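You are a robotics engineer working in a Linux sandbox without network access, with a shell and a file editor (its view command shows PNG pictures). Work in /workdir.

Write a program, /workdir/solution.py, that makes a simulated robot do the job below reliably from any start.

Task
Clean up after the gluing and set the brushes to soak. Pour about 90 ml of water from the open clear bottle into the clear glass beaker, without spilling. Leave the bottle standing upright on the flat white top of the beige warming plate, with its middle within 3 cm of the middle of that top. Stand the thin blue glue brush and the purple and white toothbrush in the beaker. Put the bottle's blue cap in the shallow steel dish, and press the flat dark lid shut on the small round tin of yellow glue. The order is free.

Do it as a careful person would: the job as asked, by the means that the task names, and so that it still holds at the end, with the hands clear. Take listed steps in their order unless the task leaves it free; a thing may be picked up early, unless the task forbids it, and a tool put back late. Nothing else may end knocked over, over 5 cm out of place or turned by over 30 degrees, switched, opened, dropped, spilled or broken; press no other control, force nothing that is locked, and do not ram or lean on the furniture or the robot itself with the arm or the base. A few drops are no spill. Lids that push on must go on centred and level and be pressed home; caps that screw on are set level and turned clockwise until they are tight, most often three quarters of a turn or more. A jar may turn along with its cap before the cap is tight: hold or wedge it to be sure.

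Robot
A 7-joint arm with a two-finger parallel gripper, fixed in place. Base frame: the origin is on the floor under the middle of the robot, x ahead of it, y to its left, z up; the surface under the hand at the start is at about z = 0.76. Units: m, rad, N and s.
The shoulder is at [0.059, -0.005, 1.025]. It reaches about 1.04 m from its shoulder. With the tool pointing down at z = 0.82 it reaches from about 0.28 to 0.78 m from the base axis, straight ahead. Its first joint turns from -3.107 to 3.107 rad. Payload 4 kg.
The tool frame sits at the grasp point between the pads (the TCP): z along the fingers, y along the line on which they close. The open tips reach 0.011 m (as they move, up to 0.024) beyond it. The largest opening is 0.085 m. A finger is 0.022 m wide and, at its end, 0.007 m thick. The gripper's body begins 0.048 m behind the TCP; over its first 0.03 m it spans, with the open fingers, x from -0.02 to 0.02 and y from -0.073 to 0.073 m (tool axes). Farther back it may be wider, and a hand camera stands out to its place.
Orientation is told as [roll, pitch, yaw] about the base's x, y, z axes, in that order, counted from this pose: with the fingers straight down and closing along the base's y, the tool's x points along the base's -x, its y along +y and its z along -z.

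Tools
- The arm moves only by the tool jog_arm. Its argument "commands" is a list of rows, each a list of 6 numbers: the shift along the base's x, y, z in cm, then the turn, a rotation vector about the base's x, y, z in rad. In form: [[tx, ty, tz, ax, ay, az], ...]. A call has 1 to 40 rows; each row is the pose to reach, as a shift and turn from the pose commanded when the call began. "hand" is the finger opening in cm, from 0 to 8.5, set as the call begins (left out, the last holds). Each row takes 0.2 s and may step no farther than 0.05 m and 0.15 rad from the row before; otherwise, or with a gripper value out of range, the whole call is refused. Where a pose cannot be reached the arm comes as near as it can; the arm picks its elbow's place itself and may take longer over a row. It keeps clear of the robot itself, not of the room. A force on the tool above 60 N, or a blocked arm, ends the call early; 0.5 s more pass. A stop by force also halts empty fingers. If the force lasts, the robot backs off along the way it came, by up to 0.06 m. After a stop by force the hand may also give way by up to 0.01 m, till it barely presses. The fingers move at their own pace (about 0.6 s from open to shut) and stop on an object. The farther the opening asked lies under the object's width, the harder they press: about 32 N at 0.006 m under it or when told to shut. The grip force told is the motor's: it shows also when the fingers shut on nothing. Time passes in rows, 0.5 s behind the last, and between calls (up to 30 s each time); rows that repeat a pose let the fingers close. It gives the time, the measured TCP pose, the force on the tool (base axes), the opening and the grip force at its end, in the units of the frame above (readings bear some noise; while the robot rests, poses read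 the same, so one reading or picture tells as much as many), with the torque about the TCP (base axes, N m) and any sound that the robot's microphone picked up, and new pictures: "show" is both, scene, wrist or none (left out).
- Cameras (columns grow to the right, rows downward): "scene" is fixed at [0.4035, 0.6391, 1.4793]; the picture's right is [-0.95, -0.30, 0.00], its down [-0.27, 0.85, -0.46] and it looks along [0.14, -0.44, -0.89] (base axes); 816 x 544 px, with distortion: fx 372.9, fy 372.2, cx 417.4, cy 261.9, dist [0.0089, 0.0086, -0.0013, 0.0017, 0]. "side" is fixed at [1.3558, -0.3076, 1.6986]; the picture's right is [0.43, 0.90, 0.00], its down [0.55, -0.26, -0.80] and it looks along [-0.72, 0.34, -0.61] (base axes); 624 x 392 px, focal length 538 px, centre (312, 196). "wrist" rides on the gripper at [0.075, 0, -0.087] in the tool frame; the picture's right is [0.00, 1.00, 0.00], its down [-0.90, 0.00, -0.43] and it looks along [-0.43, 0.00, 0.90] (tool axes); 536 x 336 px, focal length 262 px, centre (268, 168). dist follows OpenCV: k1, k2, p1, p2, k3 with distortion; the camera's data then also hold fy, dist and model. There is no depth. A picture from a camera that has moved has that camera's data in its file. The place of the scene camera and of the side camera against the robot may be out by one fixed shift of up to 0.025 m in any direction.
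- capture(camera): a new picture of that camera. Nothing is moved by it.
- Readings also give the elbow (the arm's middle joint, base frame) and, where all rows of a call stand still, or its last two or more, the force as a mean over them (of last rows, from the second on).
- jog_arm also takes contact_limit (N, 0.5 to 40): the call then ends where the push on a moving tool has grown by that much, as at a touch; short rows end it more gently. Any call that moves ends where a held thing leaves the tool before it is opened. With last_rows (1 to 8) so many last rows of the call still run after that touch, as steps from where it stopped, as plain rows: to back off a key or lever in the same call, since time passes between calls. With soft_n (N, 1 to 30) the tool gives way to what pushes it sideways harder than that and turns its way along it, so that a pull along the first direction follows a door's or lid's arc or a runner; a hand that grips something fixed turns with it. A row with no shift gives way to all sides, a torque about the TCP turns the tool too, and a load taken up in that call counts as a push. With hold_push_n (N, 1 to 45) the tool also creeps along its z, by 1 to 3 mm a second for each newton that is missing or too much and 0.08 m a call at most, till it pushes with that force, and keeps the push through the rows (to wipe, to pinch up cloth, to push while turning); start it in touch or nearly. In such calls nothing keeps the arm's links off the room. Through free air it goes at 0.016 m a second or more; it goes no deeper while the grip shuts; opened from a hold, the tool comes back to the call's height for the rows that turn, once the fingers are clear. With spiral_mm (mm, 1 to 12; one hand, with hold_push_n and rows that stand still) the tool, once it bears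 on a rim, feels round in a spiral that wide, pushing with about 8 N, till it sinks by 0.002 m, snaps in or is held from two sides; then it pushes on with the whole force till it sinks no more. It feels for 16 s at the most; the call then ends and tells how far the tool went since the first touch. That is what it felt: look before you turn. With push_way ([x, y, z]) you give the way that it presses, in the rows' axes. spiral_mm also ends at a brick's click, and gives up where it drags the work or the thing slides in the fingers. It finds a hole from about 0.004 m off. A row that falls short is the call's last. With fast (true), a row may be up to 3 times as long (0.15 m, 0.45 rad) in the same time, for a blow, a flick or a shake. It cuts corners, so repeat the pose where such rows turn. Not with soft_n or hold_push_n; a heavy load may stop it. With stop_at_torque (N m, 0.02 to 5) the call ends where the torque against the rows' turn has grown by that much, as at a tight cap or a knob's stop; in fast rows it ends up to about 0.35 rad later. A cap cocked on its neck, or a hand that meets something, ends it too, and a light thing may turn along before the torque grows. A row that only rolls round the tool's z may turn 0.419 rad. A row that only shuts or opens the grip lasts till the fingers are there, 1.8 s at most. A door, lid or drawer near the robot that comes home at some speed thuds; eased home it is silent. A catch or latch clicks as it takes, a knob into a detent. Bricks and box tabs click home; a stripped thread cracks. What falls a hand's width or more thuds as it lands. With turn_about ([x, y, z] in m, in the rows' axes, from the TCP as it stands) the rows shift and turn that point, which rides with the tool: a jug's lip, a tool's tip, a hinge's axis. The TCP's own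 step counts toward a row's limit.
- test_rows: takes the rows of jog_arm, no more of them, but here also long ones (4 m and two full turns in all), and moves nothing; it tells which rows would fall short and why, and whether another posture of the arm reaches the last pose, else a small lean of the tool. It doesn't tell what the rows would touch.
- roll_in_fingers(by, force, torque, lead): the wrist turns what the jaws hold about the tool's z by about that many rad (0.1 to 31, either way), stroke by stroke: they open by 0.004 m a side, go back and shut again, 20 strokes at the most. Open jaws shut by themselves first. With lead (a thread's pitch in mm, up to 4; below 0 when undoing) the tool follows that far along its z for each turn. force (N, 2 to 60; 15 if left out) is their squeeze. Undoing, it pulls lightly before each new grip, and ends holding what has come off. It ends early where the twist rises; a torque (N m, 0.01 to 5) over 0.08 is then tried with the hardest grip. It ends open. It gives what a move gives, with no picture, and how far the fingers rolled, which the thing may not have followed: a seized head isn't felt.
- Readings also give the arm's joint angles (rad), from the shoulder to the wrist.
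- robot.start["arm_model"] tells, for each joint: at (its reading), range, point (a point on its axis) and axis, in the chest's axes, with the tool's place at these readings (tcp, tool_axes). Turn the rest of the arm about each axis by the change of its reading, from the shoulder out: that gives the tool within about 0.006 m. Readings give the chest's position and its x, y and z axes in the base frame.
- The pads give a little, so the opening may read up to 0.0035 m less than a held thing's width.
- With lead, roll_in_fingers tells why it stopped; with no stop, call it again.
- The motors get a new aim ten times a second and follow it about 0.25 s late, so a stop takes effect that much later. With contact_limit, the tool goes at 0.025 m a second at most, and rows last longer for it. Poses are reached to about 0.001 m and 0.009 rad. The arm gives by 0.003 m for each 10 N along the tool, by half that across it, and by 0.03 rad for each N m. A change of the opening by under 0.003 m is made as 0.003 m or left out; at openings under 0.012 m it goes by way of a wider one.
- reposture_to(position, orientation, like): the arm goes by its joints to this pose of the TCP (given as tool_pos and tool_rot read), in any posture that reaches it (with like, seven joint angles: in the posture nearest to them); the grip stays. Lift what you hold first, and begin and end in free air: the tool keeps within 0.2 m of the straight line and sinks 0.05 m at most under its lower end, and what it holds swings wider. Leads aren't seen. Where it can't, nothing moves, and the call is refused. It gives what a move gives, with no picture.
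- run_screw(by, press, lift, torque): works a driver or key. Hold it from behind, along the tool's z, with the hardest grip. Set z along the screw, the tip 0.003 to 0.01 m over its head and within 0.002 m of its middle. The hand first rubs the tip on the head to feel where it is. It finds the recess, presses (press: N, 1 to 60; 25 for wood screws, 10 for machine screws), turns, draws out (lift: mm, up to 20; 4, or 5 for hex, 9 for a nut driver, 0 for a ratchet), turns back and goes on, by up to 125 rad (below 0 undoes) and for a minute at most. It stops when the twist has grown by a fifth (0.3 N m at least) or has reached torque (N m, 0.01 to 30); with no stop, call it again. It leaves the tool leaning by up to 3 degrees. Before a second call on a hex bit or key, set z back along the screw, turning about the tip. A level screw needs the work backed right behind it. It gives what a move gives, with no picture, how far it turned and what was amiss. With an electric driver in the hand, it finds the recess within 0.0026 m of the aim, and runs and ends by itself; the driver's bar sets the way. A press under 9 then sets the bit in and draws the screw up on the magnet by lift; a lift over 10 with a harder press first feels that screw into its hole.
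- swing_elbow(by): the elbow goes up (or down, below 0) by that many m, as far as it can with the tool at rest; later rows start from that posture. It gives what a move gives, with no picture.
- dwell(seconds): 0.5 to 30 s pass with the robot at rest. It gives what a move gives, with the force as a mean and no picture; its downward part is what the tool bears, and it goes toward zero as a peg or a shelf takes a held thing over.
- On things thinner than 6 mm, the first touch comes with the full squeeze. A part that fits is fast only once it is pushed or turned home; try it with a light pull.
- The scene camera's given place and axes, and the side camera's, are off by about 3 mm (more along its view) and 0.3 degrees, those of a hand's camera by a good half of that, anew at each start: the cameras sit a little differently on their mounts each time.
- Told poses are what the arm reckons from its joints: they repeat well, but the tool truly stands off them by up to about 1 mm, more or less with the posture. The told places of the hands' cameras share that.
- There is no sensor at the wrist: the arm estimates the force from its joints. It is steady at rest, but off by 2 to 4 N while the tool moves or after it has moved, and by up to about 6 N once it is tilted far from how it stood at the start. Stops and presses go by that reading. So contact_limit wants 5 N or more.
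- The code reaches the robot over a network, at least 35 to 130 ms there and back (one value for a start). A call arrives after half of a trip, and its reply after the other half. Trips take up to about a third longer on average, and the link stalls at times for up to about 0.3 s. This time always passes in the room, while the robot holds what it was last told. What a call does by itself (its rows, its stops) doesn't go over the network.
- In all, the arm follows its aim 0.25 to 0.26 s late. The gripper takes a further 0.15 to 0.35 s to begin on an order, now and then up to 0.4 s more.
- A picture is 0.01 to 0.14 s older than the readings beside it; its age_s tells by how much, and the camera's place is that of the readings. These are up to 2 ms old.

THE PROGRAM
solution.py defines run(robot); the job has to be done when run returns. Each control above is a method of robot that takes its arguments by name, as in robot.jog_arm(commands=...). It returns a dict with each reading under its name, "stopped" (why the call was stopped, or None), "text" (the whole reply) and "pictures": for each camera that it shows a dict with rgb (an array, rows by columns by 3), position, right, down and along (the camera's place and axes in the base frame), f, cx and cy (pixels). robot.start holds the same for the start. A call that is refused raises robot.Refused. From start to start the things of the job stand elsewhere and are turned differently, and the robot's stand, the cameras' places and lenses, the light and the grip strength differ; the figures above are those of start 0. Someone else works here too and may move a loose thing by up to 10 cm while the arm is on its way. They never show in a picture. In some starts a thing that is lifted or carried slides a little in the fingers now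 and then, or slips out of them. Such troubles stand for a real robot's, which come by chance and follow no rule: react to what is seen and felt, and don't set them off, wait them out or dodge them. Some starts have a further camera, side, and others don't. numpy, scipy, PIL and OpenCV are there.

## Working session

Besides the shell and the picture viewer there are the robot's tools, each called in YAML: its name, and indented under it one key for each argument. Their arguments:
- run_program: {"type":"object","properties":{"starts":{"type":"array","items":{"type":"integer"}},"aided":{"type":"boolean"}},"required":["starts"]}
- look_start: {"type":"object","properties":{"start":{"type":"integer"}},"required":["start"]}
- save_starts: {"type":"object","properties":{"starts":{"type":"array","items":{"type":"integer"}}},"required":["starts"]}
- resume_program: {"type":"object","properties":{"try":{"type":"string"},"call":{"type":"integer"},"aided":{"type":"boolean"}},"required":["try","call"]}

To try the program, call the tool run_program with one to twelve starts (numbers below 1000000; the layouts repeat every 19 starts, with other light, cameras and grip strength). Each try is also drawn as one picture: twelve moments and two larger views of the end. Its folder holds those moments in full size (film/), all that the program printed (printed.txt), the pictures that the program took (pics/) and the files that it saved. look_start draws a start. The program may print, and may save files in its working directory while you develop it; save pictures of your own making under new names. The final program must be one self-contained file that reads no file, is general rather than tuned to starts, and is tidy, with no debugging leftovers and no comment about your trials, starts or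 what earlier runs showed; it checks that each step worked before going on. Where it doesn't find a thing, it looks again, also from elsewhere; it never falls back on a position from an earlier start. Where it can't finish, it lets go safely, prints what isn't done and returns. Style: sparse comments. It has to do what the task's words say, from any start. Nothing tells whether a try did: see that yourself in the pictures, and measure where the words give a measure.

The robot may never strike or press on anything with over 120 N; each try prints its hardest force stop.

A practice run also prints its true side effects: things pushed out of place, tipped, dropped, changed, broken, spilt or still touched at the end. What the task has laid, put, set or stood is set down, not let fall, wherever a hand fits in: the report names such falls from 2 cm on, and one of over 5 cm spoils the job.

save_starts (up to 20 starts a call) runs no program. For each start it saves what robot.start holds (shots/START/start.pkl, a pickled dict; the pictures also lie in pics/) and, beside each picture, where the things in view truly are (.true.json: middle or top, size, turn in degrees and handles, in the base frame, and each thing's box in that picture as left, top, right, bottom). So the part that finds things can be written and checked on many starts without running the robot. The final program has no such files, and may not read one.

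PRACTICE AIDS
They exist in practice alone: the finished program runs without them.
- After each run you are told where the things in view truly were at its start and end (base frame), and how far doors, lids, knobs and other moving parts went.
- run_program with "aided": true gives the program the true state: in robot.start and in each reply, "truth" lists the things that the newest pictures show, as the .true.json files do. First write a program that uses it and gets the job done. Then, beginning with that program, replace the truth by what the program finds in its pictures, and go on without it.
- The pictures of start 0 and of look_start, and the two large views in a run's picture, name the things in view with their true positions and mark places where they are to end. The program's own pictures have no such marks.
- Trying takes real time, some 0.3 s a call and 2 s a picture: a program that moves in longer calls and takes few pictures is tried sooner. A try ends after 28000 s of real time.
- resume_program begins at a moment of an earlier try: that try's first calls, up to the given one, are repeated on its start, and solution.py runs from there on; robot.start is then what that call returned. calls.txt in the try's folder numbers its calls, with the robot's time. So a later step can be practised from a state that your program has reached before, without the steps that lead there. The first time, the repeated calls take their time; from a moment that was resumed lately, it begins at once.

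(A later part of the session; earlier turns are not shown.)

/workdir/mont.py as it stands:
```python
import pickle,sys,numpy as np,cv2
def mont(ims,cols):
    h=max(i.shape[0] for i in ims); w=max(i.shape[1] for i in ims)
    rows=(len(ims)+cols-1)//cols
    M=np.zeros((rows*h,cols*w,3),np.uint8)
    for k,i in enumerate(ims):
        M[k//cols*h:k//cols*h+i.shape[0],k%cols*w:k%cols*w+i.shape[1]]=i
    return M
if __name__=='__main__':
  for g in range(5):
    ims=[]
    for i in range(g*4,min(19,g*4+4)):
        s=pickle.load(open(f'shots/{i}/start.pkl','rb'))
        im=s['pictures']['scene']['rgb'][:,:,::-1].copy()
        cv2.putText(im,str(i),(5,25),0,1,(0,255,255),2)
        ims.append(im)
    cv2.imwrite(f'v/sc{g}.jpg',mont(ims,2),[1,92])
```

run_program:
  starts: [60000,60001,60002,60003,60004,60005,60006,60007,60008,60009,60010,60011]

```text
start 60000: the program ran to its end; ended at 555 s after 292 calls; force stops 0; side effects: none; picture: runs/018_start60000/film.png
truly, at the start (base frame, m): rinse bottle middle [0.438, 0.184, 0.828], turned 114.0 degrees; lab beaker middle [0.318, 0.5, 0.807], turned -176.0 degrees; warming plate top [0.597, -0.13, 0.834], turned -90.0 degrees; glue brush middle [0.58, 0.321, 0.766], turned -84.0 degrees; toothbrush middle [0.39, 0.44, 0.765], turned 0.0 degrees; cap middle [0.53, 0.42, 0.773], turned -90.0 degrees; screw dish middle [0.486, 0.314, 0.774], turned 96.0 degrees; tin of ultraviolet glue middle [0.756, 0.129, 0.77], turned 133.0 degrees; cell charger plug middle [0.318, 0.1, 0.865], turned 90.0 degrees; warming plate plug middle [0.318, -0.1, 0.865], turned 90.0 degrees; cell charger cord middle [0.403, 0.081, 0.775]; warming plate cord middle [0.408, -0.119, 0.774]; cell charger middle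 [0.597, 0.07, 0.774], turned 90.0 degrees; glue tin lid middle [0.55, 0.19, 0.764], turned -90.0 degrees; cell charger key middle [0.648, 0.103, 0.786], slid to -0.0 (shut 0.0, open 0.002)
truly, at the end (base frame, m): rinse bottle middle [0.597, -0.128, 0.902], turned 44.0 degrees; lab beaker middle [0.318, 0.5, 0.807], turned -176.0 degrees; warming plate top [0.597, -0.13, 0.834], turned -90.0 degrees; glue brush middle [0.325, 0.504, 0.824], turned 175.0 degrees; toothbrush middle [0.292, 0.506, 0.847], turned -28.0 degrees; cap middle [0.486, 0.316, 0.782], turned -30.0 degrees; screw dish middle [0.486, 0.314, 0.774], turned 96.0 degrees; tin of ultraviolet glue middle [0.756, 0.133, 0.77], turned 135.0 degrees; black wiping cloth middle [0.445, 0.552, 0.772], its own corners [[0.383, 0.58, 0.764], [0.394, 0.529, 0.782], [0.488, 0.519, 0.791], [0.51, 0.543, 0.76]], 36% lying open; teal screwdriver middle [0.449, 0.755, 0.768], turned 13.0 degrees
truly, parts that move: cell charger key slides from 0 (shut) to 2 (open) mm: -0 at the start, -0 to -0 on the way, -0 at the end; warming plate dial turns from -90 (shut) to 90 (open) degrees: -90 at the start, -90 to -90 on the way, -90 at the end; ultraviolet box lid turns from 0 (shut) to 100 (open) degrees: -0 at the start, -0 to -0 on the way, -0 at the end; alcohol dish slides from 0 (shut) to 7 (open) mm: -0 at the start, -0 to -0 on the way, -0 at the end; warming plate key slides from 0 (shut) to 2 (open) mm: -0 at the start, -0 to -0 on the way, -0 at the end; screen cleaner spray trigger turns from 0 (shut) to 20 (open) degrees: -0 at the start, -0 to -0 on the way, -0 at the end; ultraviolet lamp box key slides from 0 (shut) to 2 (open) mm: -0 at the start, -0 to -0 on the way, -0 at the end
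The job is done.

start 60001: the program ran to its end; ended at 967 s after 618 calls; force stops 0; side effects: rinse bottle tipped; picture: runs/018_start60001/film.png
truly, at the start (base frame, m): rinse bottle middle [0.295, -0.006, 0.828], turned 54.0 degrees; lab beaker middle [0.291, 0.249, 0.807], turned 52.0 degrees; warming plate top [0.547, -0.13, 0.834], turned -90.0 degrees; glue brush middle [0.735, 0.204, 0.766], turned -135.0 degrees; toothbrush middle [0.34, 0.44, 0.765], turned 0.0 degrees; cap middle [0.48, 0.42, 0.773], turned -90.0 degrees; screw dish middle [0.435, 0.3, 0.774], turned -90.0 degrees; tin of ultraviolet glue middle [0.699, 0.434, 0.77], turned -140.0 degrees; tool pot middle [0.605, 0.188, 0.809], turned -90.0 degrees; cell charger key middle [0.598, 0.103, 0.786], slid to -0.0 (shut 0.0, open 0.002); cell charger middle [0.547, 0.07, 0.774], turned 90.0 degrees; glue tin lid middle [0.5, 0.19, 0.764], turned -90.0 degrees; cell charger plug middle [0.268, 0.1, 0.865], turned 90.0 degrees; alcohol dish middle [0.61, 0.38, 0.844], slid to -0.0 (shut 0.0, open 0.007); cell charger cord middle [0.353, 0.082, 0.775]; warming plate middle [0.547, -0.13, 0.797], turned 90.0 degrees
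truly, at the end (base frame, m): rinse bottle middle [0.514, -0.125, 0.868], turned -80.0 degrees; lab beaker middle [0.291, 0.249, 0.807], turned 51.0 degrees; warming plate top [0.547, -0.13, 0.834], turned -90.0 degrees; glue brush middle [0.295, 0.244, 0.824], turned 137.0 degrees; toothbrush middle [0.276, 0.27, 0.848], turned -29.0 degrees; cap middle [0.436, 0.3, 0.782], turned -105.0 degrees; screw dish middle [0.435, 0.3, 0.774], turned -90.0 degrees; tin of ultraviolet glue middle [0.7, 0.44, 0.77], turned -141.0 degrees; cell charger plug middle [0.268, 0.1, 0.865], turned 90.0 degrees; cell charger cord middle [0.353, 0.082, 0.775]; black wiping cloth middle [0.395, 0.552, 0.772], its own corners [[0.333, 0.58, 0.764], [0.344, 0.529, 0.782], [0.438, 0.519, 0.791], [0.46, 0.543, 0.76]], 36% lying open; warming plate plug middle [0.268, -0.1, 0.865], turned 90.0 degrees; alcohol dish middle [0.61, 0.38, 0.844], slid to -0.0 (shut 0.0, open 0.007)
truly, parts that move: cell charger key slides from 0 (shut) to 2 (open) mm: -0 at the start, -0 to -0 on the way, -0 at the end; alcohol dish slides from 0 (shut) to 7 (open) mm: -0 at the start, -0 to -0 on the way, -0 at the end; warming plate dial turns from -90 (shut) to 90 (open) degrees: -90 at the start, -90 to -90 on the way, -90 at the end; ultraviolet box lid turns from 0 (shut) to 100 (open) degrees: -0 at the start, -0 to -0 on the way, -0 at the end; screen cleaner spray trigger turns from 0 (shut) to 20 (open) degrees: -0 at the start, -0 to -0 on the way, -0 at the end; warming plate key slides from 0 (shut) to 2 (open) mm: -0 at the start, -0 to -0 on the way, -0 at the end; ultraviolet lamp box key slides from 0 (shut) to 2 (open) mm: -0 at the start, -0 to -0 on the way, -0 at the end
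park the bottle: the bottle is nowhere to be seen
park the bottle: the bottle is nowhere to be seen
park the bottle: the bottle is nowhere to be seen
park the bottle: the bottle is nowhere to be seen
park the bottle: the bottle is nowhere to be seen
Not done: park the bottle

start 60002: the program ran to its end; ended at 454 s after 252 calls; force stops 0; side effects: none; picture: runs/018_start60002/film.png
truly, at the start (base frame, m): rinse bottle middle [0.366, 0.1, 0.828], turned -100.0 degrees; lab beaker middle [0.312, 0.324, 0.807], turned 52.0 degrees; warming plate top [0.547, -0.03, 0.834], turned -90.0 degrees; glue brush middle [0.318, 0.451, 0.766], turned 47.0 degrees; toothbrush middle [0.334, 0.576, 0.765], turned -9.0 degrees; cap middle [0.48, 0.52, 0.773], turned -90.0 degrees; screw dish middle [0.435, 0.4, 0.774], turned -90.0 degrees; tin of ultraviolet glue middle [0.768, 0.264, 0.77], turned -113.0 degrees; cell charger plug middle [0.268, 0.2, 0.865], turned 90.0 degrees
truly, at the end (base frame, m): rinse bottle middle [0.547, -0.03, 0.902], turned -176.0 degrees; lab beaker middle [0.312, 0.324, 0.807], turned 52.0 degrees; warming plate top [0.547, -0.03, 0.834], turned -90.0 degrees; glue brush middle [0.311, 0.332, 0.825], turned -50.0 degrees; toothbrush middle [0.335, 0.313, 0.847], turned 171.0 degrees; cap middle [0.435, 0.399, 0.782], turned -104.0 degrees; screw dish middle [0.435, 0.4, 0.774], turned -90.0 degrees; tin of ultraviolet glue middle [0.77, 0.268, 0.77], turned -114.0 degrees; cell charger plug middle [0.268, 0.2, 0.865], turned 90.0 degrees; cell charger cord middle [0.353, 0.182, 0.775]; warming plate plug middle [0.268, 0.0, 0.865], turned 90.0 degrees
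truly, parts that move: cell charger key slides from 0 (shut) to 2 (open) mm: -0 at the start, -0 to -0 on the way, -0 at the end; warming plate dial turns from -90 (shut) to 90 (open) degrees: -90 at the start, -90 to -90 on the way, -90 at the end; ultraviolet box lid turns from 0 (shut) to 100 (open) degrees: -0 at the start, -0 to -0 on the way, -0 at the end; screen cleaner spray trigger turns from 0 (shut) to 20 (open) degrees: -0 at the start, -0 to -0 on the way, -0 at the end; alcohol dish slides from 0 (shut) to 7 (open) mm: -0 at the start, -0 to -0 on the way, -0 at the end; warming plate key slides from 0 (shut) to 2 (open) mm: -0 at the start, -0 to -0 on the way, -0 at the end; ultraviolet lamp box key slides from 0 (shut) to 2 (open) mm: -0 at the start, -0 to -0 on the way, -0 at the end
The job is done.

start 60003: the program ran to its end; ended at 456 s after 252 calls; force stops 0; side effects: none; picture: runs/018_start60003/film.png
truly, at the start (base frame, m): rinse bottle middle [0.506, 0.276, 0.828], turned -27.0 degrees; lab beaker middle [0.381, 0.263, 0.807], turned -7.0 degrees; warming plate top [0.647, -0.08, 0.834], turned -90.0 degrees; glue brush middle [0.627, 0.471, 0.766], turned 89.0 degrees; toothbrush middle [0.44, 0.49, 0.765], turned 0.0 degrees; cap middle [0.58, 0.47, 0.773], turned -90.0 degrees; screw dish middle [0.421, 0.395, 0.774], turned -166.0 degrees; tin of ultraviolet glue middle [0.86, 0.18, 0.77], turned 72.0 degrees; cell charger plug middle [0.368, 0.15, 0.865], turned 90.0 degrees
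truly, at the end (base frame, m): rinse bottle middle [0.647, -0.078, 0.902], turned -95.0 degrees; lab beaker middle [0.381, 0.263, 0.807], turned -7.0 degrees; warming plate top [0.647, -0.08, 0.834], turned -90.0 degrees; glue brush middle [0.382, 0.256, 0.825], turned 103.0 degrees; toothbrush middle [0.37, 0.284, 0.847], turned -39.0 degrees; cap middle [0.421, 0.397, 0.782], turned -90.0 degrees; screw dish middle [0.421, 0.395, 0.774], turned -166.0 degrees; tin of ultraviolet glue middle [0.862, 0.176, 0.77], turned 72.0 degrees; cell charger plug middle [0.368, 0.15, 0.865], turned 90.0 degrees; cell charger cord middle [0.453, 0.131, 0.775]; warming plate plug middle [0.368, -0.05, 0.865], turned 90.0 degrees
truly, parts that move: cell charger key slides from 0 (shut) to 2 (open) mm: -0 at the start, -0 to -0 on the way, -0 at the end; ultraviolet box lid turns from 0 (shut) to 100 (open) degrees: -0 at the start, -0 to -0 on the way, -0 at the end; warming plate dial turns from -90 (shut) to 90 (open) degrees: -90 at the start, -90 to -90 on the way, -90 at the end; alcohol dish slides from 0 (shut) to 7 (open) mm: -0 at the start, -0 to -0 on the way, -0 at the end; screen cleaner spray trigger turns from 0 (shut) to 20 (open) degrees: -0 at the start, -0 to -0 on the way, -0 at the end; warming plate key slides from 0 (shut) to 2 (open) mm: -0 at the start, -0 to -0 on the way, -0 at the end; ultraviolet lamp box key slides from 0 (shut) to 2 (open) mm: -0 at the start, -0 to -0 on the way, -0 at the end
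The job is done.

start 60004: the program ran to its end; ended at 476 s after 256 calls; force stops 0; side effects: none; picture: runs/018_start60004/film.png
truly, at the start (base frame, m): rinse bottle middle [0.311, 0.159, 0.828], turned 124.0 degrees; lab beaker middle [0.248, 0.3, 0.807], turned 59.0 degrees; warming plate top [0.497, -0.13, 0.834], turned -90.0 degrees; glue brush middle [0.557, 0.433, 0.766], turned 175.0 degrees; toothbrush middle [0.28, 0.426, 0.765], turned -157.0 degrees; cap middle [0.43, 0.42, 0.773], turned -90.0 degrees; screw dish middle [0.385, 0.3, 0.774], turned -90.0 degrees; tin of ultraviolet glue middle [0.725, 0.34, 0.77], turned -3.0 degrees; warming plate middle [0.497, -0.13, 0.797], turned 90.0 degrees; warming plate plug middle [0.218, -0.1, 0.865], turned 90.0 degrees; warming plate dial middle [0.57, -0.108, 0.791], turned to -90.0 degrees (shut -90.0, open 90.0); cell charger middle [0.497, 0.07, 0.774], turned 90.0 degrees; cell charger plug middle [0.218, 0.1, 0.865], turned 90.0 degrees; cell charger key middle [0.548, 0.103, 0.786], slid to -0.0 (shut 0.0, open 0.002); warming plate cord middle [0.308, -0.119, 0.774]; cell charger cord middle [0.303, 0.082, 0.775]
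truly, at the end (base frame, m): rinse bottle middle [0.498, -0.13, 0.902], turned 31.0 degrees; lab beaker middle [0.248, 0.3, 0.807], turned 59.0 degrees; warming plate top [0.497, -0.13, 0.834], turned -90.0 degrees; glue brush middle [0.247, 0.31, 0.825], turned -38.0 degrees; toothbrush middle [0.225, 0.309, 0.847], turned -37.0 degrees; cap middle [0.385, 0.3, 0.782], turned -105.0 degrees; screw dish middle [0.385, 0.3, 0.774], turned -90.0 degrees; tin of ultraviolet glue middle [0.726, 0.335, 0.77], turned -3.0 degrees; cell charger plug middle [0.218, 0.1, 0.865], turned 90.0 degrees; cell charger cord middle [0.303, 0.082, 0.775]; warming plate plug middle [0.218, -0.1, 0.865], turned 90.0 degrees
truly, parts that move: warming plate dial turns from -90 (shut) to 90 (open) degrees: -90 at the start, -90 to -90 on the way, -90 at the end; cell charger key slides from 0 (shut) to 2 (open) mm: -0 at the start, -0 to -0 on the way, -0 at the end; alcohol dish slides from 0 (shut) to 7 (open) mm: -0 at the start, -0 to -0 on the way, -0 at the end; ultraviolet box lid turns from 0 (shut) to 100 (open) degrees: -0 at the start, -0 to -0 on the way, -0 at the end; screen cleaner spray trigger turns from 0 (shut) to 20 (open) degrees: -0 at the start, -0 to -0 on the way, -0 at the end; warming plate key slides from 0 (shut) to 2 (open) mm: -0 at the start, -0 to -0 on the way, -0 at the end; ultraviolet lamp box key slides from 0 (shut) to 2 (open) mm: -0 at the start, -0 to -0 on the way, -0 at the end
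The job is done.

start 60005: the program ran to its end; ended at 460 s after 252 calls; force stops 0; side effects: none; picture: runs/018_start60005/film.png
truly, at the start (base frame, m): rinse bottle middle [0.4, 0.162, 0.828], turned -140.0 degrees; lab beaker middle [0.269, 0.289, 0.807], turned 74.0 degrees; warming plate top [0.547, -0.13, 0.834], turned -90.0 degrees; glue brush middle [0.543, 0.388, 0.766], turned -85.0 degrees; toothbrush middle [0.34, 0.44, 0.765], turned 0.0 degrees; cap middle [0.48, 0.42, 0.773], turned -90.0 degrees; screw dish middle [0.444, 0.306, 0.774], turned 50.0 degrees; tin of ultraviolet glue middle [0.716, 0.095, 0.77], turned 63.0 degrees; cell charger plug middle [0.268, 0.1, 0.865], turned 90.0 degrees; cell charger cord middle [0.353, 0.082, 0.775]; warming plate plug middle [0.268, -0.1, 0.865], turned 90.0 degrees; glue tin lid middle [0.5, 0.19, 0.764], turned -90.0 degrees; cell charger middle [0.547, 0.07, 0.774], turned 90.0 degrees; tool pot middle [0.605, 0.188, 0.809], turned -90.0 degrees
truly, at the end (base frame, m): rinse bottle middle [0.549, -0.129, 0.902], turned 145.0 degrees; lab beaker middle [0.269, 0.289, 0.807], turned 74.0 degrees; warming plate top [0.547, -0.13, 0.834], turned -90.0 degrees; glue brush middle [0.265, 0.299, 0.825], turned -24.0 degrees; toothbrush middle [0.286, 0.275, 0.846], turned 146.0 degrees; cap middle [0.444, 0.306, 0.782], turned -104.0 degrees; screw dish middle [0.444, 0.306, 0.774], turned 50.0 degrees; tin of ultraviolet glue middle [0.72, 0.097, 0.77], turned 62.0 degrees; cell charger plug middle [0.268, 0.1, 0.865], turned 90.0 degrees; cell charger cord middle [0.353, 0.082, 0.775]; black wiping cloth middle [0.395, 0.552, 0.772], its own corners [[0.333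, 0.58, 0.764], [0.344, 0.529, 0.782], [0.438, 0.519, 0.791], [0.46, 0.543, 0.76]], 36% lying open
truly, parts that move: alcohol dish slides from 0 (shut) to 7 (open) mm: -0 at the start, -0 to -0 on the way, -0 at the end; cell charger key slides from 0 (shut) to 2 (open) mm: -0 at the start, -0 to -0 on the way, -0 at the end; warming plate key slides from 0 (shut) to 2 (open) mm: -0 at the start, -0 to -0 on the way, -0 at the end; warming plate dial turns from -90 (shut) to 90 (open) degrees: -90 at the start, -90 to -90 on the way, -90 at the end; ultraviolet box lid turns from 0 (shut) to 100 (open) degrees: -0 at the start, -0 to -0 on the way, -0 at the end; ultraviolet lamp box key slides from 0 (shut) to 2 (open) mm: -0 at the start, -0 to -0 on the way, -0 at the end; screen cleaner spray trigger turns from 0 (shut) to 20 (open) degrees: -0 at the start, -0 to -0 on the way, -0 at the end
The job is done.

start 60006: the program ran to its end; ended at 498 s after 269 calls; force stops 0; side effects: none; picture: runs/018_start60006/film.png
truly, at the start (base frame, m): rinse bottle middle [0.321, 0.047, 0.828], turned -15.0 degrees; lab beaker middle [0.27, 0.392, 0.807], turned -90.0 degrees; warming plate top [0.497, -0.08, 0.834], turned -90.0 degrees; glue brush middle [0.664, 0.204, 0.766], turned -52.0 degrees; toothbrush middle [0.299, 0.495, 0.765], turned 17.0 degrees; cap middle [0.43, 0.47, 0.773], turned -90.0 degrees; screw dish middle [0.329, 0.259, 0.774], turned -54.0 degrees; tin of ultraviolet glue middle [0.721, 0.338, 0.77], turned -163.0 degrees; cell charger plug middle [0.218, 0.15, 0.865], turned 90.0 degrees
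truly, at the end (base frame, m): rinse bottle middle [0.498, -0.079, 0.902], turned -90.0 degrees; lab beaker middle [0.27, 0.392, 0.807], turned -90.0 degrees; warming plate top [0.497, -0.08, 0.834], turned -90.0 degrees; glue brush middle [0.261, 0.399, 0.827], turned -18.0 degrees; toothbrush middle [0.246, 0.385, 0.847], turned -8.0 degrees; cap middle [0.33, 0.259, 0.782], turned -45.0 degrees; screw dish middle [0.329, 0.259, 0.774], turned -54.0 degrees; tin of ultraviolet glue middle [0.722, 0.334, 0.77], turned -162.0 degrees; cell charger plug middle [0.218, 0.15, 0.865], turned 90.0 degrees; cell charger cord middle [0.303, 0.132, 0.775]; black wiping cloth middle [0.345, 0.602, 0.772], its own corners [[0.283, 0.63, 0.764], [0.294, 0.579, 0.782], [0.388, 0.569, 0.791], [0.41, 0.593, 0.76]], 36% lying open; alcohol dish middle [0.56, 0.43, 0.844], slid to -0.0 (shut 0.0, open 0.007)
truly, parts that move: alcohol dish slides from 0 (shut) to 7 (open) mm: -0 at the start, -0 to -0 on the way, -0 at the end; cell charger key slides from 0 (shut) to 2 (open) mm: -0 at the start, -0 to -0 on the way, -0 at the end; warming plate dial turns from -90 (shut) to 90 (open) degrees: -90 at the start, -90 to -90 on the way, -90 at the end; ultraviolet box lid turns from 0 (shut) to 100 (open) degrees: -0 at the start, -0 to -0 on the way, -0 at the end; screen cleaner spray trigger turns from 0 (shut) to 20 (open) degrees: -0 at the start, -0 to -0 on the way, -0 at the end; warming plate key slides from 0 (shut) to 2 (open) mm: -0 at the start, -0 to -0 on the way, -0 at the end; ultraviolet lamp box key slides from 0 (shut) to 2 (open) mm: -0 at the start, -0 to -0 on the way, -0 at the end
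The job is done.

start 60007: the program ran to its end; ended at 528 s after 270 calls; force stops 0; side effects: none; picture: runs/018_start60007/film.png
truly, at the start (base frame, m): rinse bottle middle [0.264, 0.294, 0.828], turned 59.0 degrees; lab beaker middle [0.253, 0.394, 0.807], turned 179.0 degrees; warming plate top [0.497, -0.03, 0.834], turned -90.0 degrees; glue brush middle [0.475, 0.57, 0.766], turned -88.0 degrees; toothbrush middle [0.269, 0.552, 0.765], turned -144.0 degrees; cap middle [0.43, 0.52, 0.773], turned -90.0 degrees; screw dish middle [0.385, 0.4, 0.774], turned -90.0 degrees; tin of ultraviolet glue middle [0.643, 0.516, 0.77], turned -144.0 degrees; warming plate plug middle [0.218, 0.0, 0.865], turned 90.0 degrees; warming plate middle [0.497, -0.03, 0.797], turned 90.0 degrees; warming plate cord middle [0.308, -0.019, 0.774]; cell charger plug middle [0.218, 0.2, 0.865], turned 90.0 degrees; warming plate dial middle [0.57, -0.008, 0.791], turned to -90.0 degrees (shut -90.0, open 90.0); ultraviolet lamp box plug middle [0.218, -0.27, 0.865], turned 90.0 degrees; cell charger cord middle [0.303, 0.182, 0.775]; cell charger middle [0.497, 0.17, 0.774], turned 90.0 degrees
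truly, at the end (base frame, m): rinse bottle middle [0.497, -0.029, 0.902], turned -30.0 degrees; lab beaker middle [0.253, 0.394, 0.807], turned 179.0 degrees; warming plate top [0.497, -0.03, 0.834], turned -90.0 degrees; glue brush middle [0.242, 0.391, 0.825], turned -21.0 degrees; toothbrush middle [0.233, 0.41, 0.847], turned -22.0 degrees; cap middle [0.385, 0.401, 0.782], turned -104.0 degrees; screw dish middle [0.385, 0.4, 0.774], turned -90.0 degrees; tin of ultraviolet glue middle [0.641, 0.518, 0.77], turned -143.0 degrees; cell charger plug middle [0.218, 0.2, 0.865], turned 90.0 degrees; cell charger cord middle [0.303, 0.182, 0.775]; warming plate plug middle [0.218, 0.0, 0.865], turned 90.0 degrees
truly, parts that move: warming plate dial turns from -90 (shut) to 90 (open) degrees: -90 at the start, -90 to -90 on the way, -90 at the end; cell charger key slides from 0 (shut) to 2 (open) mm: -0 at the start, -0 to -0 on the way, -0 at the end; alcohol dish slides from 0 (shut) to 7 (open) mm: -0 at the start, -0 to -0 on the way, -0 at the end; ultraviolet box lid turns from 0 (shut) to 100 (open) degrees: -0 at the start, -0 to -0 on the way, -0 at the end; screen cleaner spray trigger turns from 0 (shut) to 20 (open) degrees: -0 at the start, -0 to -0 on the way, -0 at the end; warming plate key slides from 0 (shut) to 2 (open) mm: -0 at the start, -0 to -0 on the way, -0 at the end; ultraviolet lamp box key slides from 0 (shut) to 2 (open) mm: -0 at the start, -0 to -0 on the way, -0 at the end
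The job is done.

start 60008: the program ran to its end; ended at 561 s after 275 calls; force stops 0; side effects: none; picture: runs/018_start60008/film.png
truly, at the start (base frame, m): rinse bottle middle [0.452, 0.37, 0.828], turned -175.0 degrees; lab beaker middle [0.219, 0.595, 0.807], turned -72.0 degrees; warming plate top [0.497, -0.08, 0.834], turned -90.0 degrees; glue brush middle [0.64, 0.461, 0.766], turned -103.0 degrees; toothbrush middle [0.286, 0.479, 0.765], turned 5.0 degrees; cap middle [0.43, 0.47, 0.773], turned -90.0 degrees; screw dish middle [0.344, 0.362, 0.774], turned 173.0 degrees; tin of ultraviolet glue middle [0.658, 0.191, 0.77], turned -89.0 degrees; cell charger plug middle [0.218, 0.15, 0.865], turned 90.0 degrees; warming plate plug middle [0.218, -0.05, 0.865], turned 90.0 degrees; cell charger cord middle [0.303, 0.132, 0.775]; cell charger middle [0.497, 0.12, 0.774], turned 90.0 degrees; cell charger key middle [0.548, 0.153, 0.786], slid to -0.0 (shut 0.0, open 0.002); warming plate middle [0.497, -0.08, 0.797], turned 90.0 degrees; warming plate cord middle [0.308, -0.069, 0.774]; glue tin lid middle [0.45, 0.24, 0.764], turned -90.0 degrees
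truly, at the end (base frame, m): rinse bottle middle [0.497, -0.081, 0.902], turned 118.0 degrees; lab beaker middle [0.218, 0.595, 0.807], turned -72.0 degrees; warming plate top [0.497, -0.08, 0.834], turned -90.0 degrees; glue brush middle [0.226, 0.593, 0.824], turned 168.0 degrees; toothbrush middle [0.238, 0.577, 0.85], turned 175.0 degrees; cap middle [0.344, 0.363, 0.782], turned -90.0 degrees; screw dish middle [0.344, 0.362, 0.774], turned 173.0 degrees; tin of ultraviolet glue middle [0.654, 0.191, 0.77], turned -89.0 degrees; black wiping cloth middle [0.345, 0.602, 0.772], its own corners [[0.283, 0.63, 0.764], [0.294, 0.579, 0.782], [0.388, 0.569, 0.791], [0.41, 0.593, 0.76]], 36% lying open; teal screwdriver middle [0.349, 0.805, 0.768], turned 13.0 degrees
truly, parts that move: cell charger key slides from 0 (shut) to 2 (open) mm: -0 at the start, -0 to -0 on the way, -0 at the end; alcohol dish slides from 0 (shut) to 7 (open) mm: -0 at the start, -0 to -0 on the way, -0 at the end; warming plate key slides from 0 (shut) to 2 (open) mm: -0 at the start, -0 to -0 on the way, -0 at the end; warming plate dial turns from -90 (shut) to 90 (open) degrees: -90 at the start, -90 to -90 on the way, -90 at the end; ultraviolet box lid turns from 0 (shut) to 100 (open) degrees: -0 at the start, -0 to -0 on the way, -0 at the end; ultraviolet lamp box key slides from 0 (shut) to 2 (open) mm: -0 at the start, -0 to -0 on the way, -0 at the end; screen cleaner spray trigger turns from 0 (shut) to 20 (open) degrees: -0 at the start, -0 to -0 on the way, -0 at the end
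The job is done.

start 60009: the program ran to its end; ended at 480 s after 278 calls; force stops 0; side effects: none; picture: runs/018_start60009/film.png
truly, at the start (base frame, m): rinse bottle middle [0.303, -0.398, 0.828], turned -129.0 degrees; lab beaker middle [0.271, -0.188, 0.807], turned -107.0 degrees; warming plate top [0.547, -0.53, 0.834], turned -90.0 degrees; glue brush middle [0.589, -0.134, 0.766], turned -17.0 degrees; toothbrush middle [0.34, 0.04, 0.765], turned 0.0 degrees; cap middle [0.48, 0.02, 0.773], turned -90.0 degrees; screw dish middle [0.435, -0.1, 0.774], turned -90.0 degrees; tin of ultraviolet glue middle [0.771, 0.025, 0.77], turned -119.0 degrees; alcohol dish middle [0.61, -0.02, 0.844], slid to -0.0 (shut 0.0, open 0.007); black wiping cloth middle [0.395, 0.152, 0.772], its own corners [[0.333, 0.18, 0.764], [0.344, 0.129, 0.782], [0.438, 0.119, 0.791], [0.46, 0.143, 0.76]], 36% lying open; alcohol dispenser middle [0.61, -0.02, 0.797], turned -90.0 degrees; blue back cover middle [0.585, 0.201, 0.761], turned 178.0 degrees; glue tin lid middle [0.5, -0.21, 0.764], turned -90.0 degrees; tool pot middle [0.605, -0.212, 0.809], turned -90.0 degrees
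truly, at the end (base frame, m): rinse bottle middle [0.548, -0.528, 0.902], turned -2.0 degrees; lab beaker middle [0.271, -0.188, 0.807], turned -107.0 degrees; warming plate top [0.547, -0.53, 0.834], turned -90.0 degrees; glue brush middle [0.589, -0.134, 0.766], turned -17.0 degrees; toothbrush middle [0.259, -0.21, 0.845], turned 62.0 degrees; cap middle [0.434, -0.1, 0.782], turned -104.0 degrees; screw dish middle [0.435, -0.1, 0.774], turned -90.0 degrees; tin of ultraviolet glue middle [0.771, 0.021, 0.77], turned -121.0 degrees; cell charger plug middle [0.268, -0.3, 0.865], turned 90.0 degrees; cell charger cord middle [0.353, -0.318, 0.775]; black wiping cloth middle [0.395, 0.152, 0.772], its own corners [[0.333, 0.18, 0.764], [0.344, 0.129, 0.782], [0.438, 0.119, 0.791], [0.46, 0.143, 0.76]], 36% lying open; warming plate plug middle [0.268, -0.5, 0.865], turned 90.0 degrees; alcohol dish middle [0.61, -0.02, 0.844], slid to -0.0 (shut 0.0, open 0.007)
truly, parts that move: alcohol dish slides from 0 (shut) to 7 (open) mm: -0 at the start, -0 to -0 on the way, -0 at the end; cell charger key slides from 0 (shut) to 2 (open) mm: -0 at the start, -0 to -0 on the way, -0 at the end; flex cable end turns from -100 (shut) to 100 (open) degrees: -0 at the start, -0 to -0 on the way, -0 at the end; warming plate key slides from 0 (shut) to 2 (open) mm: -0 at the start, -0 to -0 on the way, -0 at the end; warming plate dial turns from -90 (shut) to 90 (open) degrees: -90 at the start, -90 to -90 on the way, -90 at the end; screen cleaner spray trigger turns from 0 (shut) to 20 (open) degrees: -0 at the start, -0 to -0 on the way, -0 at the end; ultraviolet box lid turns from 0 (shut) to 100 (open) degrees: -0 at the start, -0 to -0 on the way, -0 at the end
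stand the glue brush in the beaker: the arm finds no free way
stand the glue brush in the beaker: the arm finds no free way
stand the glue brush in the beaker: the arm finds no free way
stand the glue brush in the beaker: the arm finds no free way
stand the glue brush in the beaker: the arm finds no free way
stand the glue brush in the beaker: the arm finds no free way
Not done: stand the glue brush in the beaker

start 60010: the program ran to its end; ended at 471 s after 252 calls; force stops 0; side effects: none; picture: runs/018_start60010/film.png
truly, at the start (base frame, m): rinse bottle middle [0.385, -0.215, 0.828], turned -118.0 degrees; lab beaker middle [0.295, 0.12, 0.807], turned -135.0 degrees; warming plate top [0.547, -0.33, 0.834], turned -90.0 degrees; glue brush middle [0.595, 0.1, 0.766], turned 13.0 degrees; toothbrush middle [0.339, 0.266, 0.765], turned -4.0 degrees; cap middle [0.48, 0.22, 0.773], turned -90.0 degrees; screw dish middle [0.435, 0.1, 0.774], turned -90.0 degrees; tin of ultraviolet glue middle [0.815, 0.188, 0.77], turned -60.0 degrees; alcohol dish middle [0.61, 0.18, 0.844], slid to -0.0 (shut 0.0, open 0.007); black wiping cloth middle [0.395, 0.352, 0.772], its own corners [[0.333, 0.38, 0.764], [0.344, 0.329, 0.782], [0.438, 0.319, 0.791], [0.46, 0.343, 0.76]], 36% lying open; alcohol dispenser middle [0.61, 0.18, 0.797], turned -90.0 degrees; cell charger plug middle [0.268, -0.1, 0.865], turned 90.0 degrees; glue tin lid middle [0.5, -0.01, 0.764], turned -90.0 degrees; tool pot middle [0.605, -0.012, 0.809], turned -90.0 degrees; blue back cover middle [0.585, 0.401, 0.761], turned 178.0 degrees
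truly, at the end (base frame, m): rinse bottle middle [0.546, -0.33, 0.902], turned -66.0 degrees; lab beaker middle [0.295, 0.12, 0.807], turned -135.0 degrees; warming plate top [0.547, -0.33, 0.834], turned -90.0 degrees; glue brush middle [0.29, 0.124, 0.824], turned -49.0 degrees; toothbrush middle [0.274, 0.128, 0.849], turned -52.0 degrees; cap middle [0.435, 0.101, 0.782], turned 165.0 degrees; screw dish middle [0.435, 0.1, 0.774], turned -90.0 degrees; tin of ultraviolet glue middle [0.817, 0.184, 0.77], turned -62.0 degrees; cell charger plug middle [0.268, -0.1, 0.865], turned 90.0 degrees; black wiping cloth middle [0.395, 0.352, 0.772], its own corners [[0.333, 0.38, 0.764], [0.344, 0.329, 0.782], [0.438, 0.319, 0.791], [0.46, 0.343, 0.76]], 36% lying open; alcohol dish middle [0.61, 0.18, 0.844], slid to -0.0 (shut 0.0, open 0.007); cell charger cord middle [0.353, -0.118, 0.775]; alcohol dispenser middle [0.61, 0.18, 0.797], turned -90.0 degrees
truly, parts that move: alcohol dish slides from 0 (shut) to 7 (open) mm: -0 at the start, -0 to -0 on the way, -0 at the end; cell charger key slides from 0 (shut) to 2 (open) mm: -0 at the start, -0 to -0 on the way, -0 at the end; warming plate dial turns from -90 (shut) to 90 (open) degrees: -90 at the start, -90 to -90 on the way, -90 at the end; ultraviolet box lid turns from 0 (shut) to 100 (open) degrees: -0 at the start, -0 to -0 on the way, -0 at the end; flex cable end turns from -100 (shut) to 100 (open) degrees: -0 at the start, -0 to -0 on the way, -0 at the end; screen cleaner spray trigger turns from 0 (shut) to 20 (open) degrees: -0 at the start, -0 to -0 on the way, -0 at the end; warming plate key slides from 0 (shut) to 2 (open) mm: -0 at the start, -0 to -0 on the way, -0 at the end; ultraviolet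 lamp box key slides from 0 (shut) to 2 (open) mm: -0 at the start, -0 to -0 on the way, -0 at the end
The job is done.

start 60011: the program ran to its end; ended at 556 s after 296 calls; force stops 0; side effects: none; picture: runs/018_start60011/film.png
truly, at the start (base frame, m): rinse bottle middle [0.326, 0.062, 0.828], turned -62.0 degrees; lab beaker middle [0.33, 0.221, 0.807], turned -178.0 degrees; warming plate top [0.597, -0.28, 0.834], turned -90.0 degrees; glue brush middle [0.765, 0.251, 0.766], turned -132.0 degrees; toothbrush middle [0.39, 0.29, 0.765], turned 0.0 degrees; cap middle [0.53, 0.27, 0.773], turned -90.0 degrees; screw dish middle [0.443, 0.049, 0.774], turned 9.0 degrees; tin of ultraviolet glue middle [0.766, -0.011, 0.77], turned 38.0 degrees; black wiping cloth middle [0.445, 0.402, 0.772], its own corners [[0.383, 0.43, 0.764], [0.394, 0.379, 0.782], [0.488, 0.369, 0.791], [0.51, 0.393, 0.76]], 36% lying open
truly, at the end (base frame, m): rinse bottle middle [0.596, -0.281, 0.902], turned -5.0 degrees; lab beaker middle [0.33, 0.221, 0.807], turned -178.0 degrees; warming plate top [0.597, -0.28, 0.834], turned -90.0 degrees; glue brush middle [0.323, 0.225, 0.825], turned -53.0 degrees; toothbrush middle [0.321, 0.242, 0.849], turned -47.0 degrees; cap middle [0.443, 0.049, 0.782], turned -105.0 degrees; screw dish middle [0.443, 0.049, 0.774], turned 9.0 degrees; tin of ultraviolet glue middle [0.765, -0.007, 0.77], turned 38.0 degrees; cell charger plug middle [0.318, -0.05, 0.865], turned 90.0 degrees; black wiping cloth middle [0.445, 0.402, 0.772], its own corners [[0.383, 0.43, 0.764], [0.394, 0.379, 0.782], [0.488, 0.369, 0.791], [0.51, 0.393, 0.76]], 36% lying open; cell charger cord middle [0.403, -0.069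, 0.775]
truly, parts that move: alcohol dish slides from 0 (shut) to 7 (open) mm: -0 at the start, -0 to -0 on the way, -0 at the end; cell charger key slides from 0 (shut) to 2 (open) mm: -0 at the start, -0 to -0 on the way, -0 at the end; ultraviolet box lid turns from 0 (shut) to 100 (open) degrees: -0 at the start, -0 to -0 on the way, -0 at the end; warming plate dial turns from -90 (shut) to 90 (open) degrees: -90 at the start, -90 to -90 on the way, -90 at the end; warming plate key slides from 0 (shut) to 2 (open) mm: -0 at the start, -0 to -0 on the way, -0 at the end; screen cleaner spray trigger turns from 0 (shut) to 20 (open) degrees: -0 at the start, -0 to -0 on the way, -0 at the end; ultraviolet lamp box key slides from 0 (shut) to 2 (open) mm: -0 at the start, -0 to -0 on the way, -0 at the end
The job is done.
```

View /workdir/runs/018_start60001/film.png

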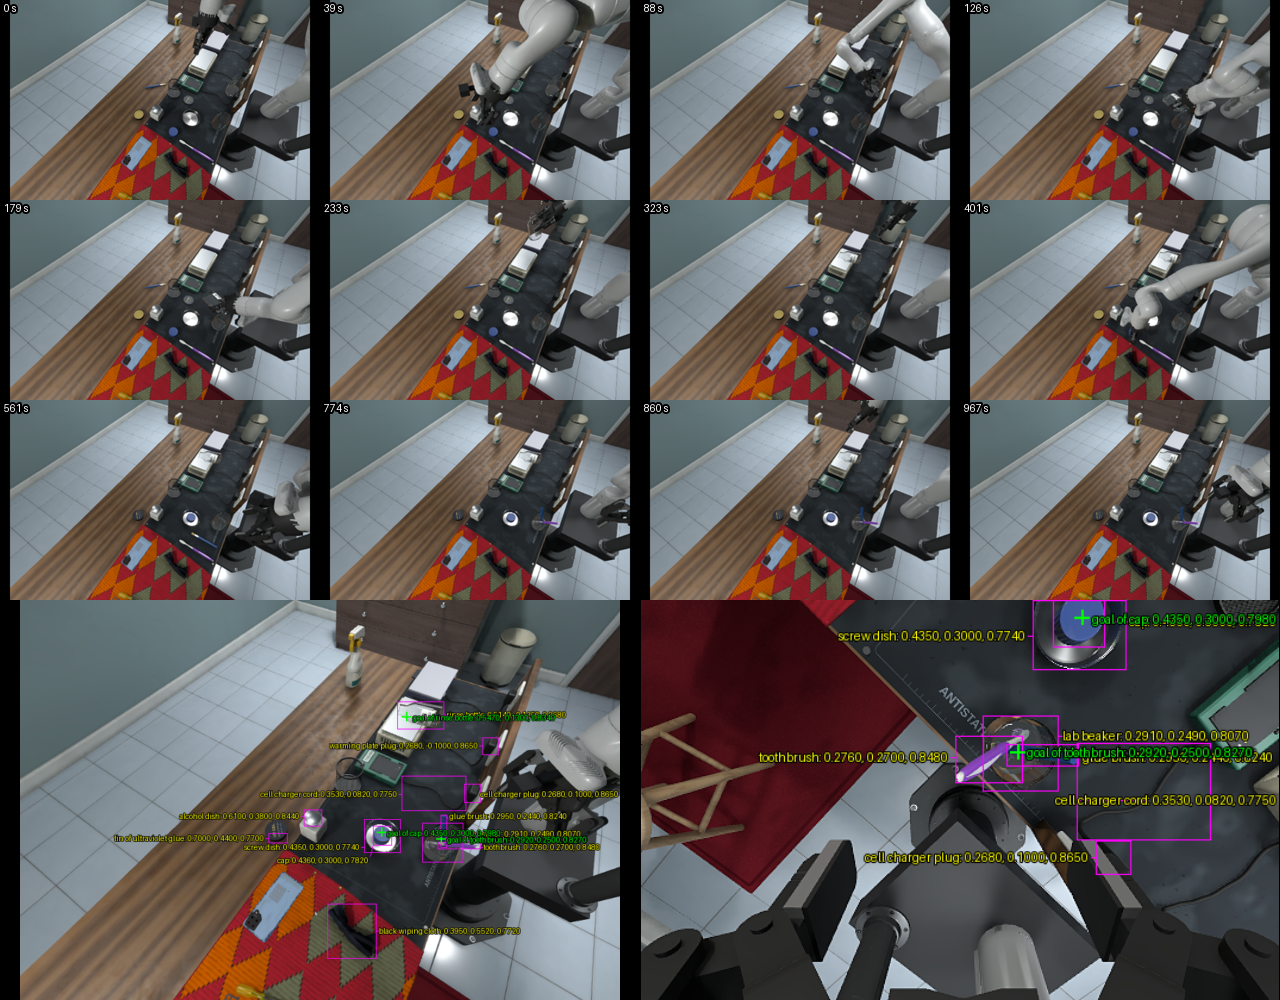

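```bash
cd /workdir && ls runs/018_start60001 runs/018_start60001/pics | head -30; sed -n 40,135p runs/018_start60001/calls.txt | cut -c1-150; cat pv.py
```

```text
runs/018_start60001:
calls.txt
film
film.png
pics
printed.txt
solution.py

runs/018_start60001/pics:
000_scene.json
000_scene.png
000_side.json
000_side.png
000_wrist.json
000_wrist.png
003_wrist.json
003_wrist.png
005_wrist.json
005_wrist.png
007_wrist.json
007_wrist.png
010_wrist.json
010_wrist.png
012_wrist.json
012_wrist.png
014_wrist.json
014_wrist.png
017_wrist.json
017_wrist.png
019_wrist.json
40 47.1 s capture
41 69.6 s jog_arm
42 81.2 s reposture_to
43 83.2 s jog_arm
44 83.4 s capture
45 84.8 s jog_arm
46 84.9 s capture
47 87.8 s jog_arm
48 90.2 s jog_arm
49 92.3 s jog_arm
50 94.7 s jog_arm
51 94.8 s capture
52 100.0 s jog_arm
53 102.1 s jog_arm
54 102.2 s capture
55 105.8 s jog_arm
56 108.3 s jog_arm
57 108.4 s capture
58 110.2 s jog_arm
59 110.3 s capture
60 112.0 s dwell
61 112.2 s capture
62 113.8 s jog_arm
63 113.9 s capture
64 115.5 s dwell
65 115.7 s capture
66 117.2 s jog_arm
67 117.3 s capture
68 119.0 s dwell
69 119.1 s capture
70 120.5 s jog_arm
71 120.7 s capture
72 122.3 s dwell
73 122.4 s capture
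74 123.9 s jog_arm
75 124.0 s capture
76 125.7 s dwell
77 125.8 s capture
78 127.2 s jog_arm
79 127.3 s capture
80 129.0 s dwell
81 129.1 s capture
82 130.6 s jog_arm
83 130.7 s capture
84 132.4 s dwell
85 132.5 s capture
86 134.0 s jog_arm
87 134.1 s capture
88 135.7 s dwell
89 135.8 s capture
90 137.3 s jog_arm
91 137.4 s capture
92 139.1 s dwell
93 139.2 s capture
94 140.7 s jog_arm
95 140.8 s capture
96 142.4 s dwell
97 142.6 s capture
98 144.0 s jog_arm
99 144.1 s capture
100 145.8 s dwell
101 145.9 s capture
102 147.4 s jog_arm
103 147.5 s capture
104 149.2 s dwell
105 149.3 s capture
106 150.7 s jog_arm
107 150.8 s capture
108 152.4 s dwell
109 152.6 s capture
110 157.9 s jog_arm
111 162.5 s dwell
112 166.6 s jog_arm
113 169.6 s jog_arm
114 171.2 s dwell
115 171.3 s capture
116 174.8 s jog_arm
117 178.9 s jog_arm
118 179.0 s capture
119 184.9 s jog_arm
120 189.5 s dwell
121 193.8 s jog_arm
122 196.8 s jog_arm
123 198.4 s dwell
124 198.6 s capture
125 201.9 s jog_arm
126 206.4 s jog_arm
127 206.5 s capture
128 211.2 s jog_arm
129 215.9 s dwell
130 220.1 s jog_arm
131 223.3 s jog_arm
132 224.9 s dwell
133 225.1 s capture
134 227.1 s jog_arm
135 232.6 s jog_arm
import sys,cv2,glob
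from mont import mont
cols=int(sys.argv[1]); sc=float(sys.argv[2]); ims=[]
for a in sys.argv[3:]:
    r,s,n=a.split(':'); f=glob.glob(f'runs/{r}_start{s}/pics/{int(n):03d}_*.png')[0]
    im=cv2.resize(cv2.imread(f),None,fx=sc,fy=sc,interpolation=cv2.INTER_CUBIC); cv2.putText(im,a,(5,20),0,0.6,(0,255,255),1); ims.append(im)
cv2.imwrite('v/s.jpg',mont(ims,cols),[1,93])
```

```bash
cd /workdir && sed -n 135,160p runs/018_start60001/calls.txt | tr '\n' ';'; ls runs/018_start60001/pics | grep png | sed -n 55,70p | tr '\n' ' '; python3 pv.py 3 1 018:60001:46 018:60001:51 018:60001:54 018:60001:57 018:60001:115 018:60001:133 $(ls runs/018_start60001/pics | grep png | awk -F_ '$1>133 && $1<155{print "018:60001:"$1+0}' | head -3)
```

```text
135 232.6 s jog_arm;136 234.4 s jog_arm;137 234.5 s capture;138 237.0 s jog_arm;139 240.2 s jog_arm;140 242.4 s jog_arm;141 244.7 s jog_arm;142 246.1 s jog_arm;143 251.5 s reposture_to;144 251.6 s capture;145 253.3 s jog_arm;146 253.4 s capture;147 255.5 s jog_arm;148 256.9 s reposture_to;149 257.0 s capture;150 258.5 s reposture_to;151 258.6 s capture;152 260.6 s reposture_to;153 260.8 s capture;154 262.5 s reposture_to;155 262.6 s capture;156 264.4 s reposture_to;157 264.5 s capture;158 266.8 s reposture_to;159 267.0 s capture;160 271.9 s reposture_to;136_wrist.png 140_wrist.png 147_wrist.png 151_wrist.png 158_wrist.png 163_wrist.png 171_wrist.png 173_wrist.png 176_wrist.png 178_wrist.png 181_wrist.png 183_wrist.png 185_wrist.png 187_wrist.png 189_wrist.png 191_wrist.png Traceback (most recent call last):
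  File "/workdir/pv.py", line 5, in <module>
    r,s,n=a.split(':'); f=glob.glob(f'runs/{r}_start{s}/pics/{int(n):03d}_*.png')[0]
                          ~~~~~~~~~~~~~~~~~~~~~~~~~~~~~~~~~~~~~~~~~~~~~~~~~~~~~~~^^^
IndexError: list index out of range
```

View /workdir/v/s.jpg

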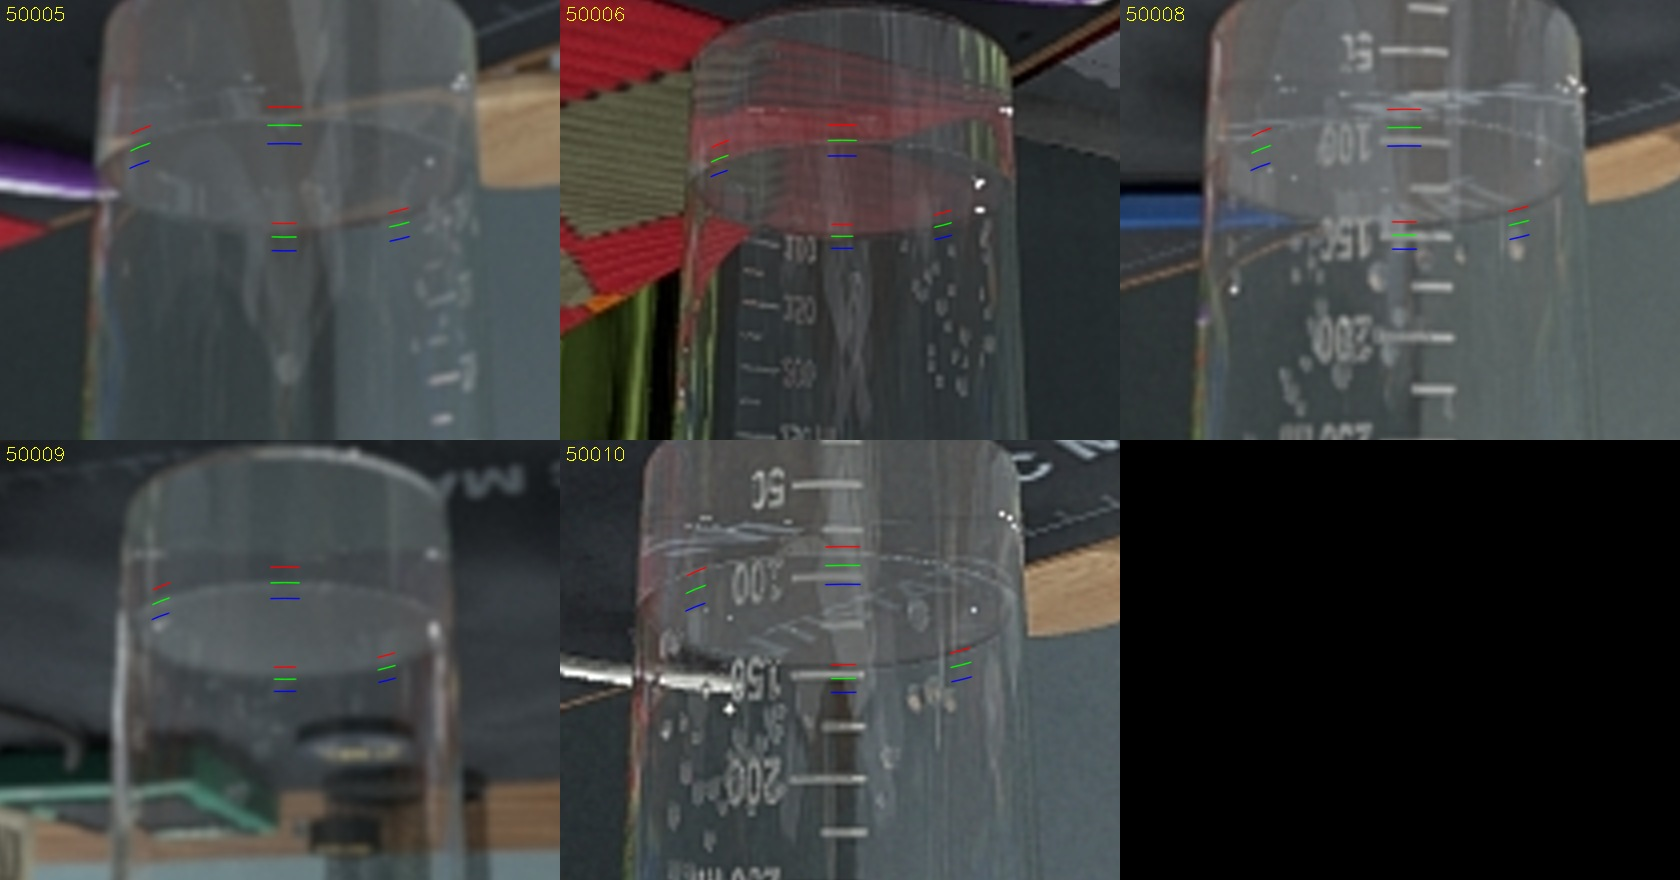

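```bash
cd /workdir && cat > cv.py <<'E'
"""cv.py RUN START cols scale call... : pictures of a clean run by call number"""
import sys,cv2,glob,json
from mont import mont
def pics(run,start):
    d=f'runs/{run}_start{start}'
    calls=[int(l.split()[0]) for l in open(d+'/calls.txt') if 'capture' in l]
    return dict(zip(calls,sorted(glob.glob(d+'/pics/*_wrist.png'))[1:]))
if __name__=='__main__':
    P=pics(*sys.argv[1:3]); ims=[]; sc=float(sys.argv[4])
    for n in map(int,sys.argv[5:]):
        im=cv2.resize(cv2.imread(P[n]),None,fx=sc,fy=sc,interpolation=cv2.INTER_CUBIC); cv2.putText(im,str(n),(5,20),0,0.6,(0,255,255),1); ims.append(im)
    cv2.imwrite('v/s.jpg',mont(ims,int(sys.argv[3])),[1,93])
E
python3 cv.py 018 60001 3 1 44 46 51 54 57 115 133 137 144; cat runs/018_start60001/pics/136_wrist.json
```

```text
{"position": [0.383, 0.3983, 1.0598], "right": [0.4994, 0.8664, -0.0011], "down": [0.8663, -0.4994, -0.0142], "along": [-0.0129, 0.0063, -0.9999], "f": 262.4, "cx": 268.0, "cy": 168.0, "age_s": 0.091}
```

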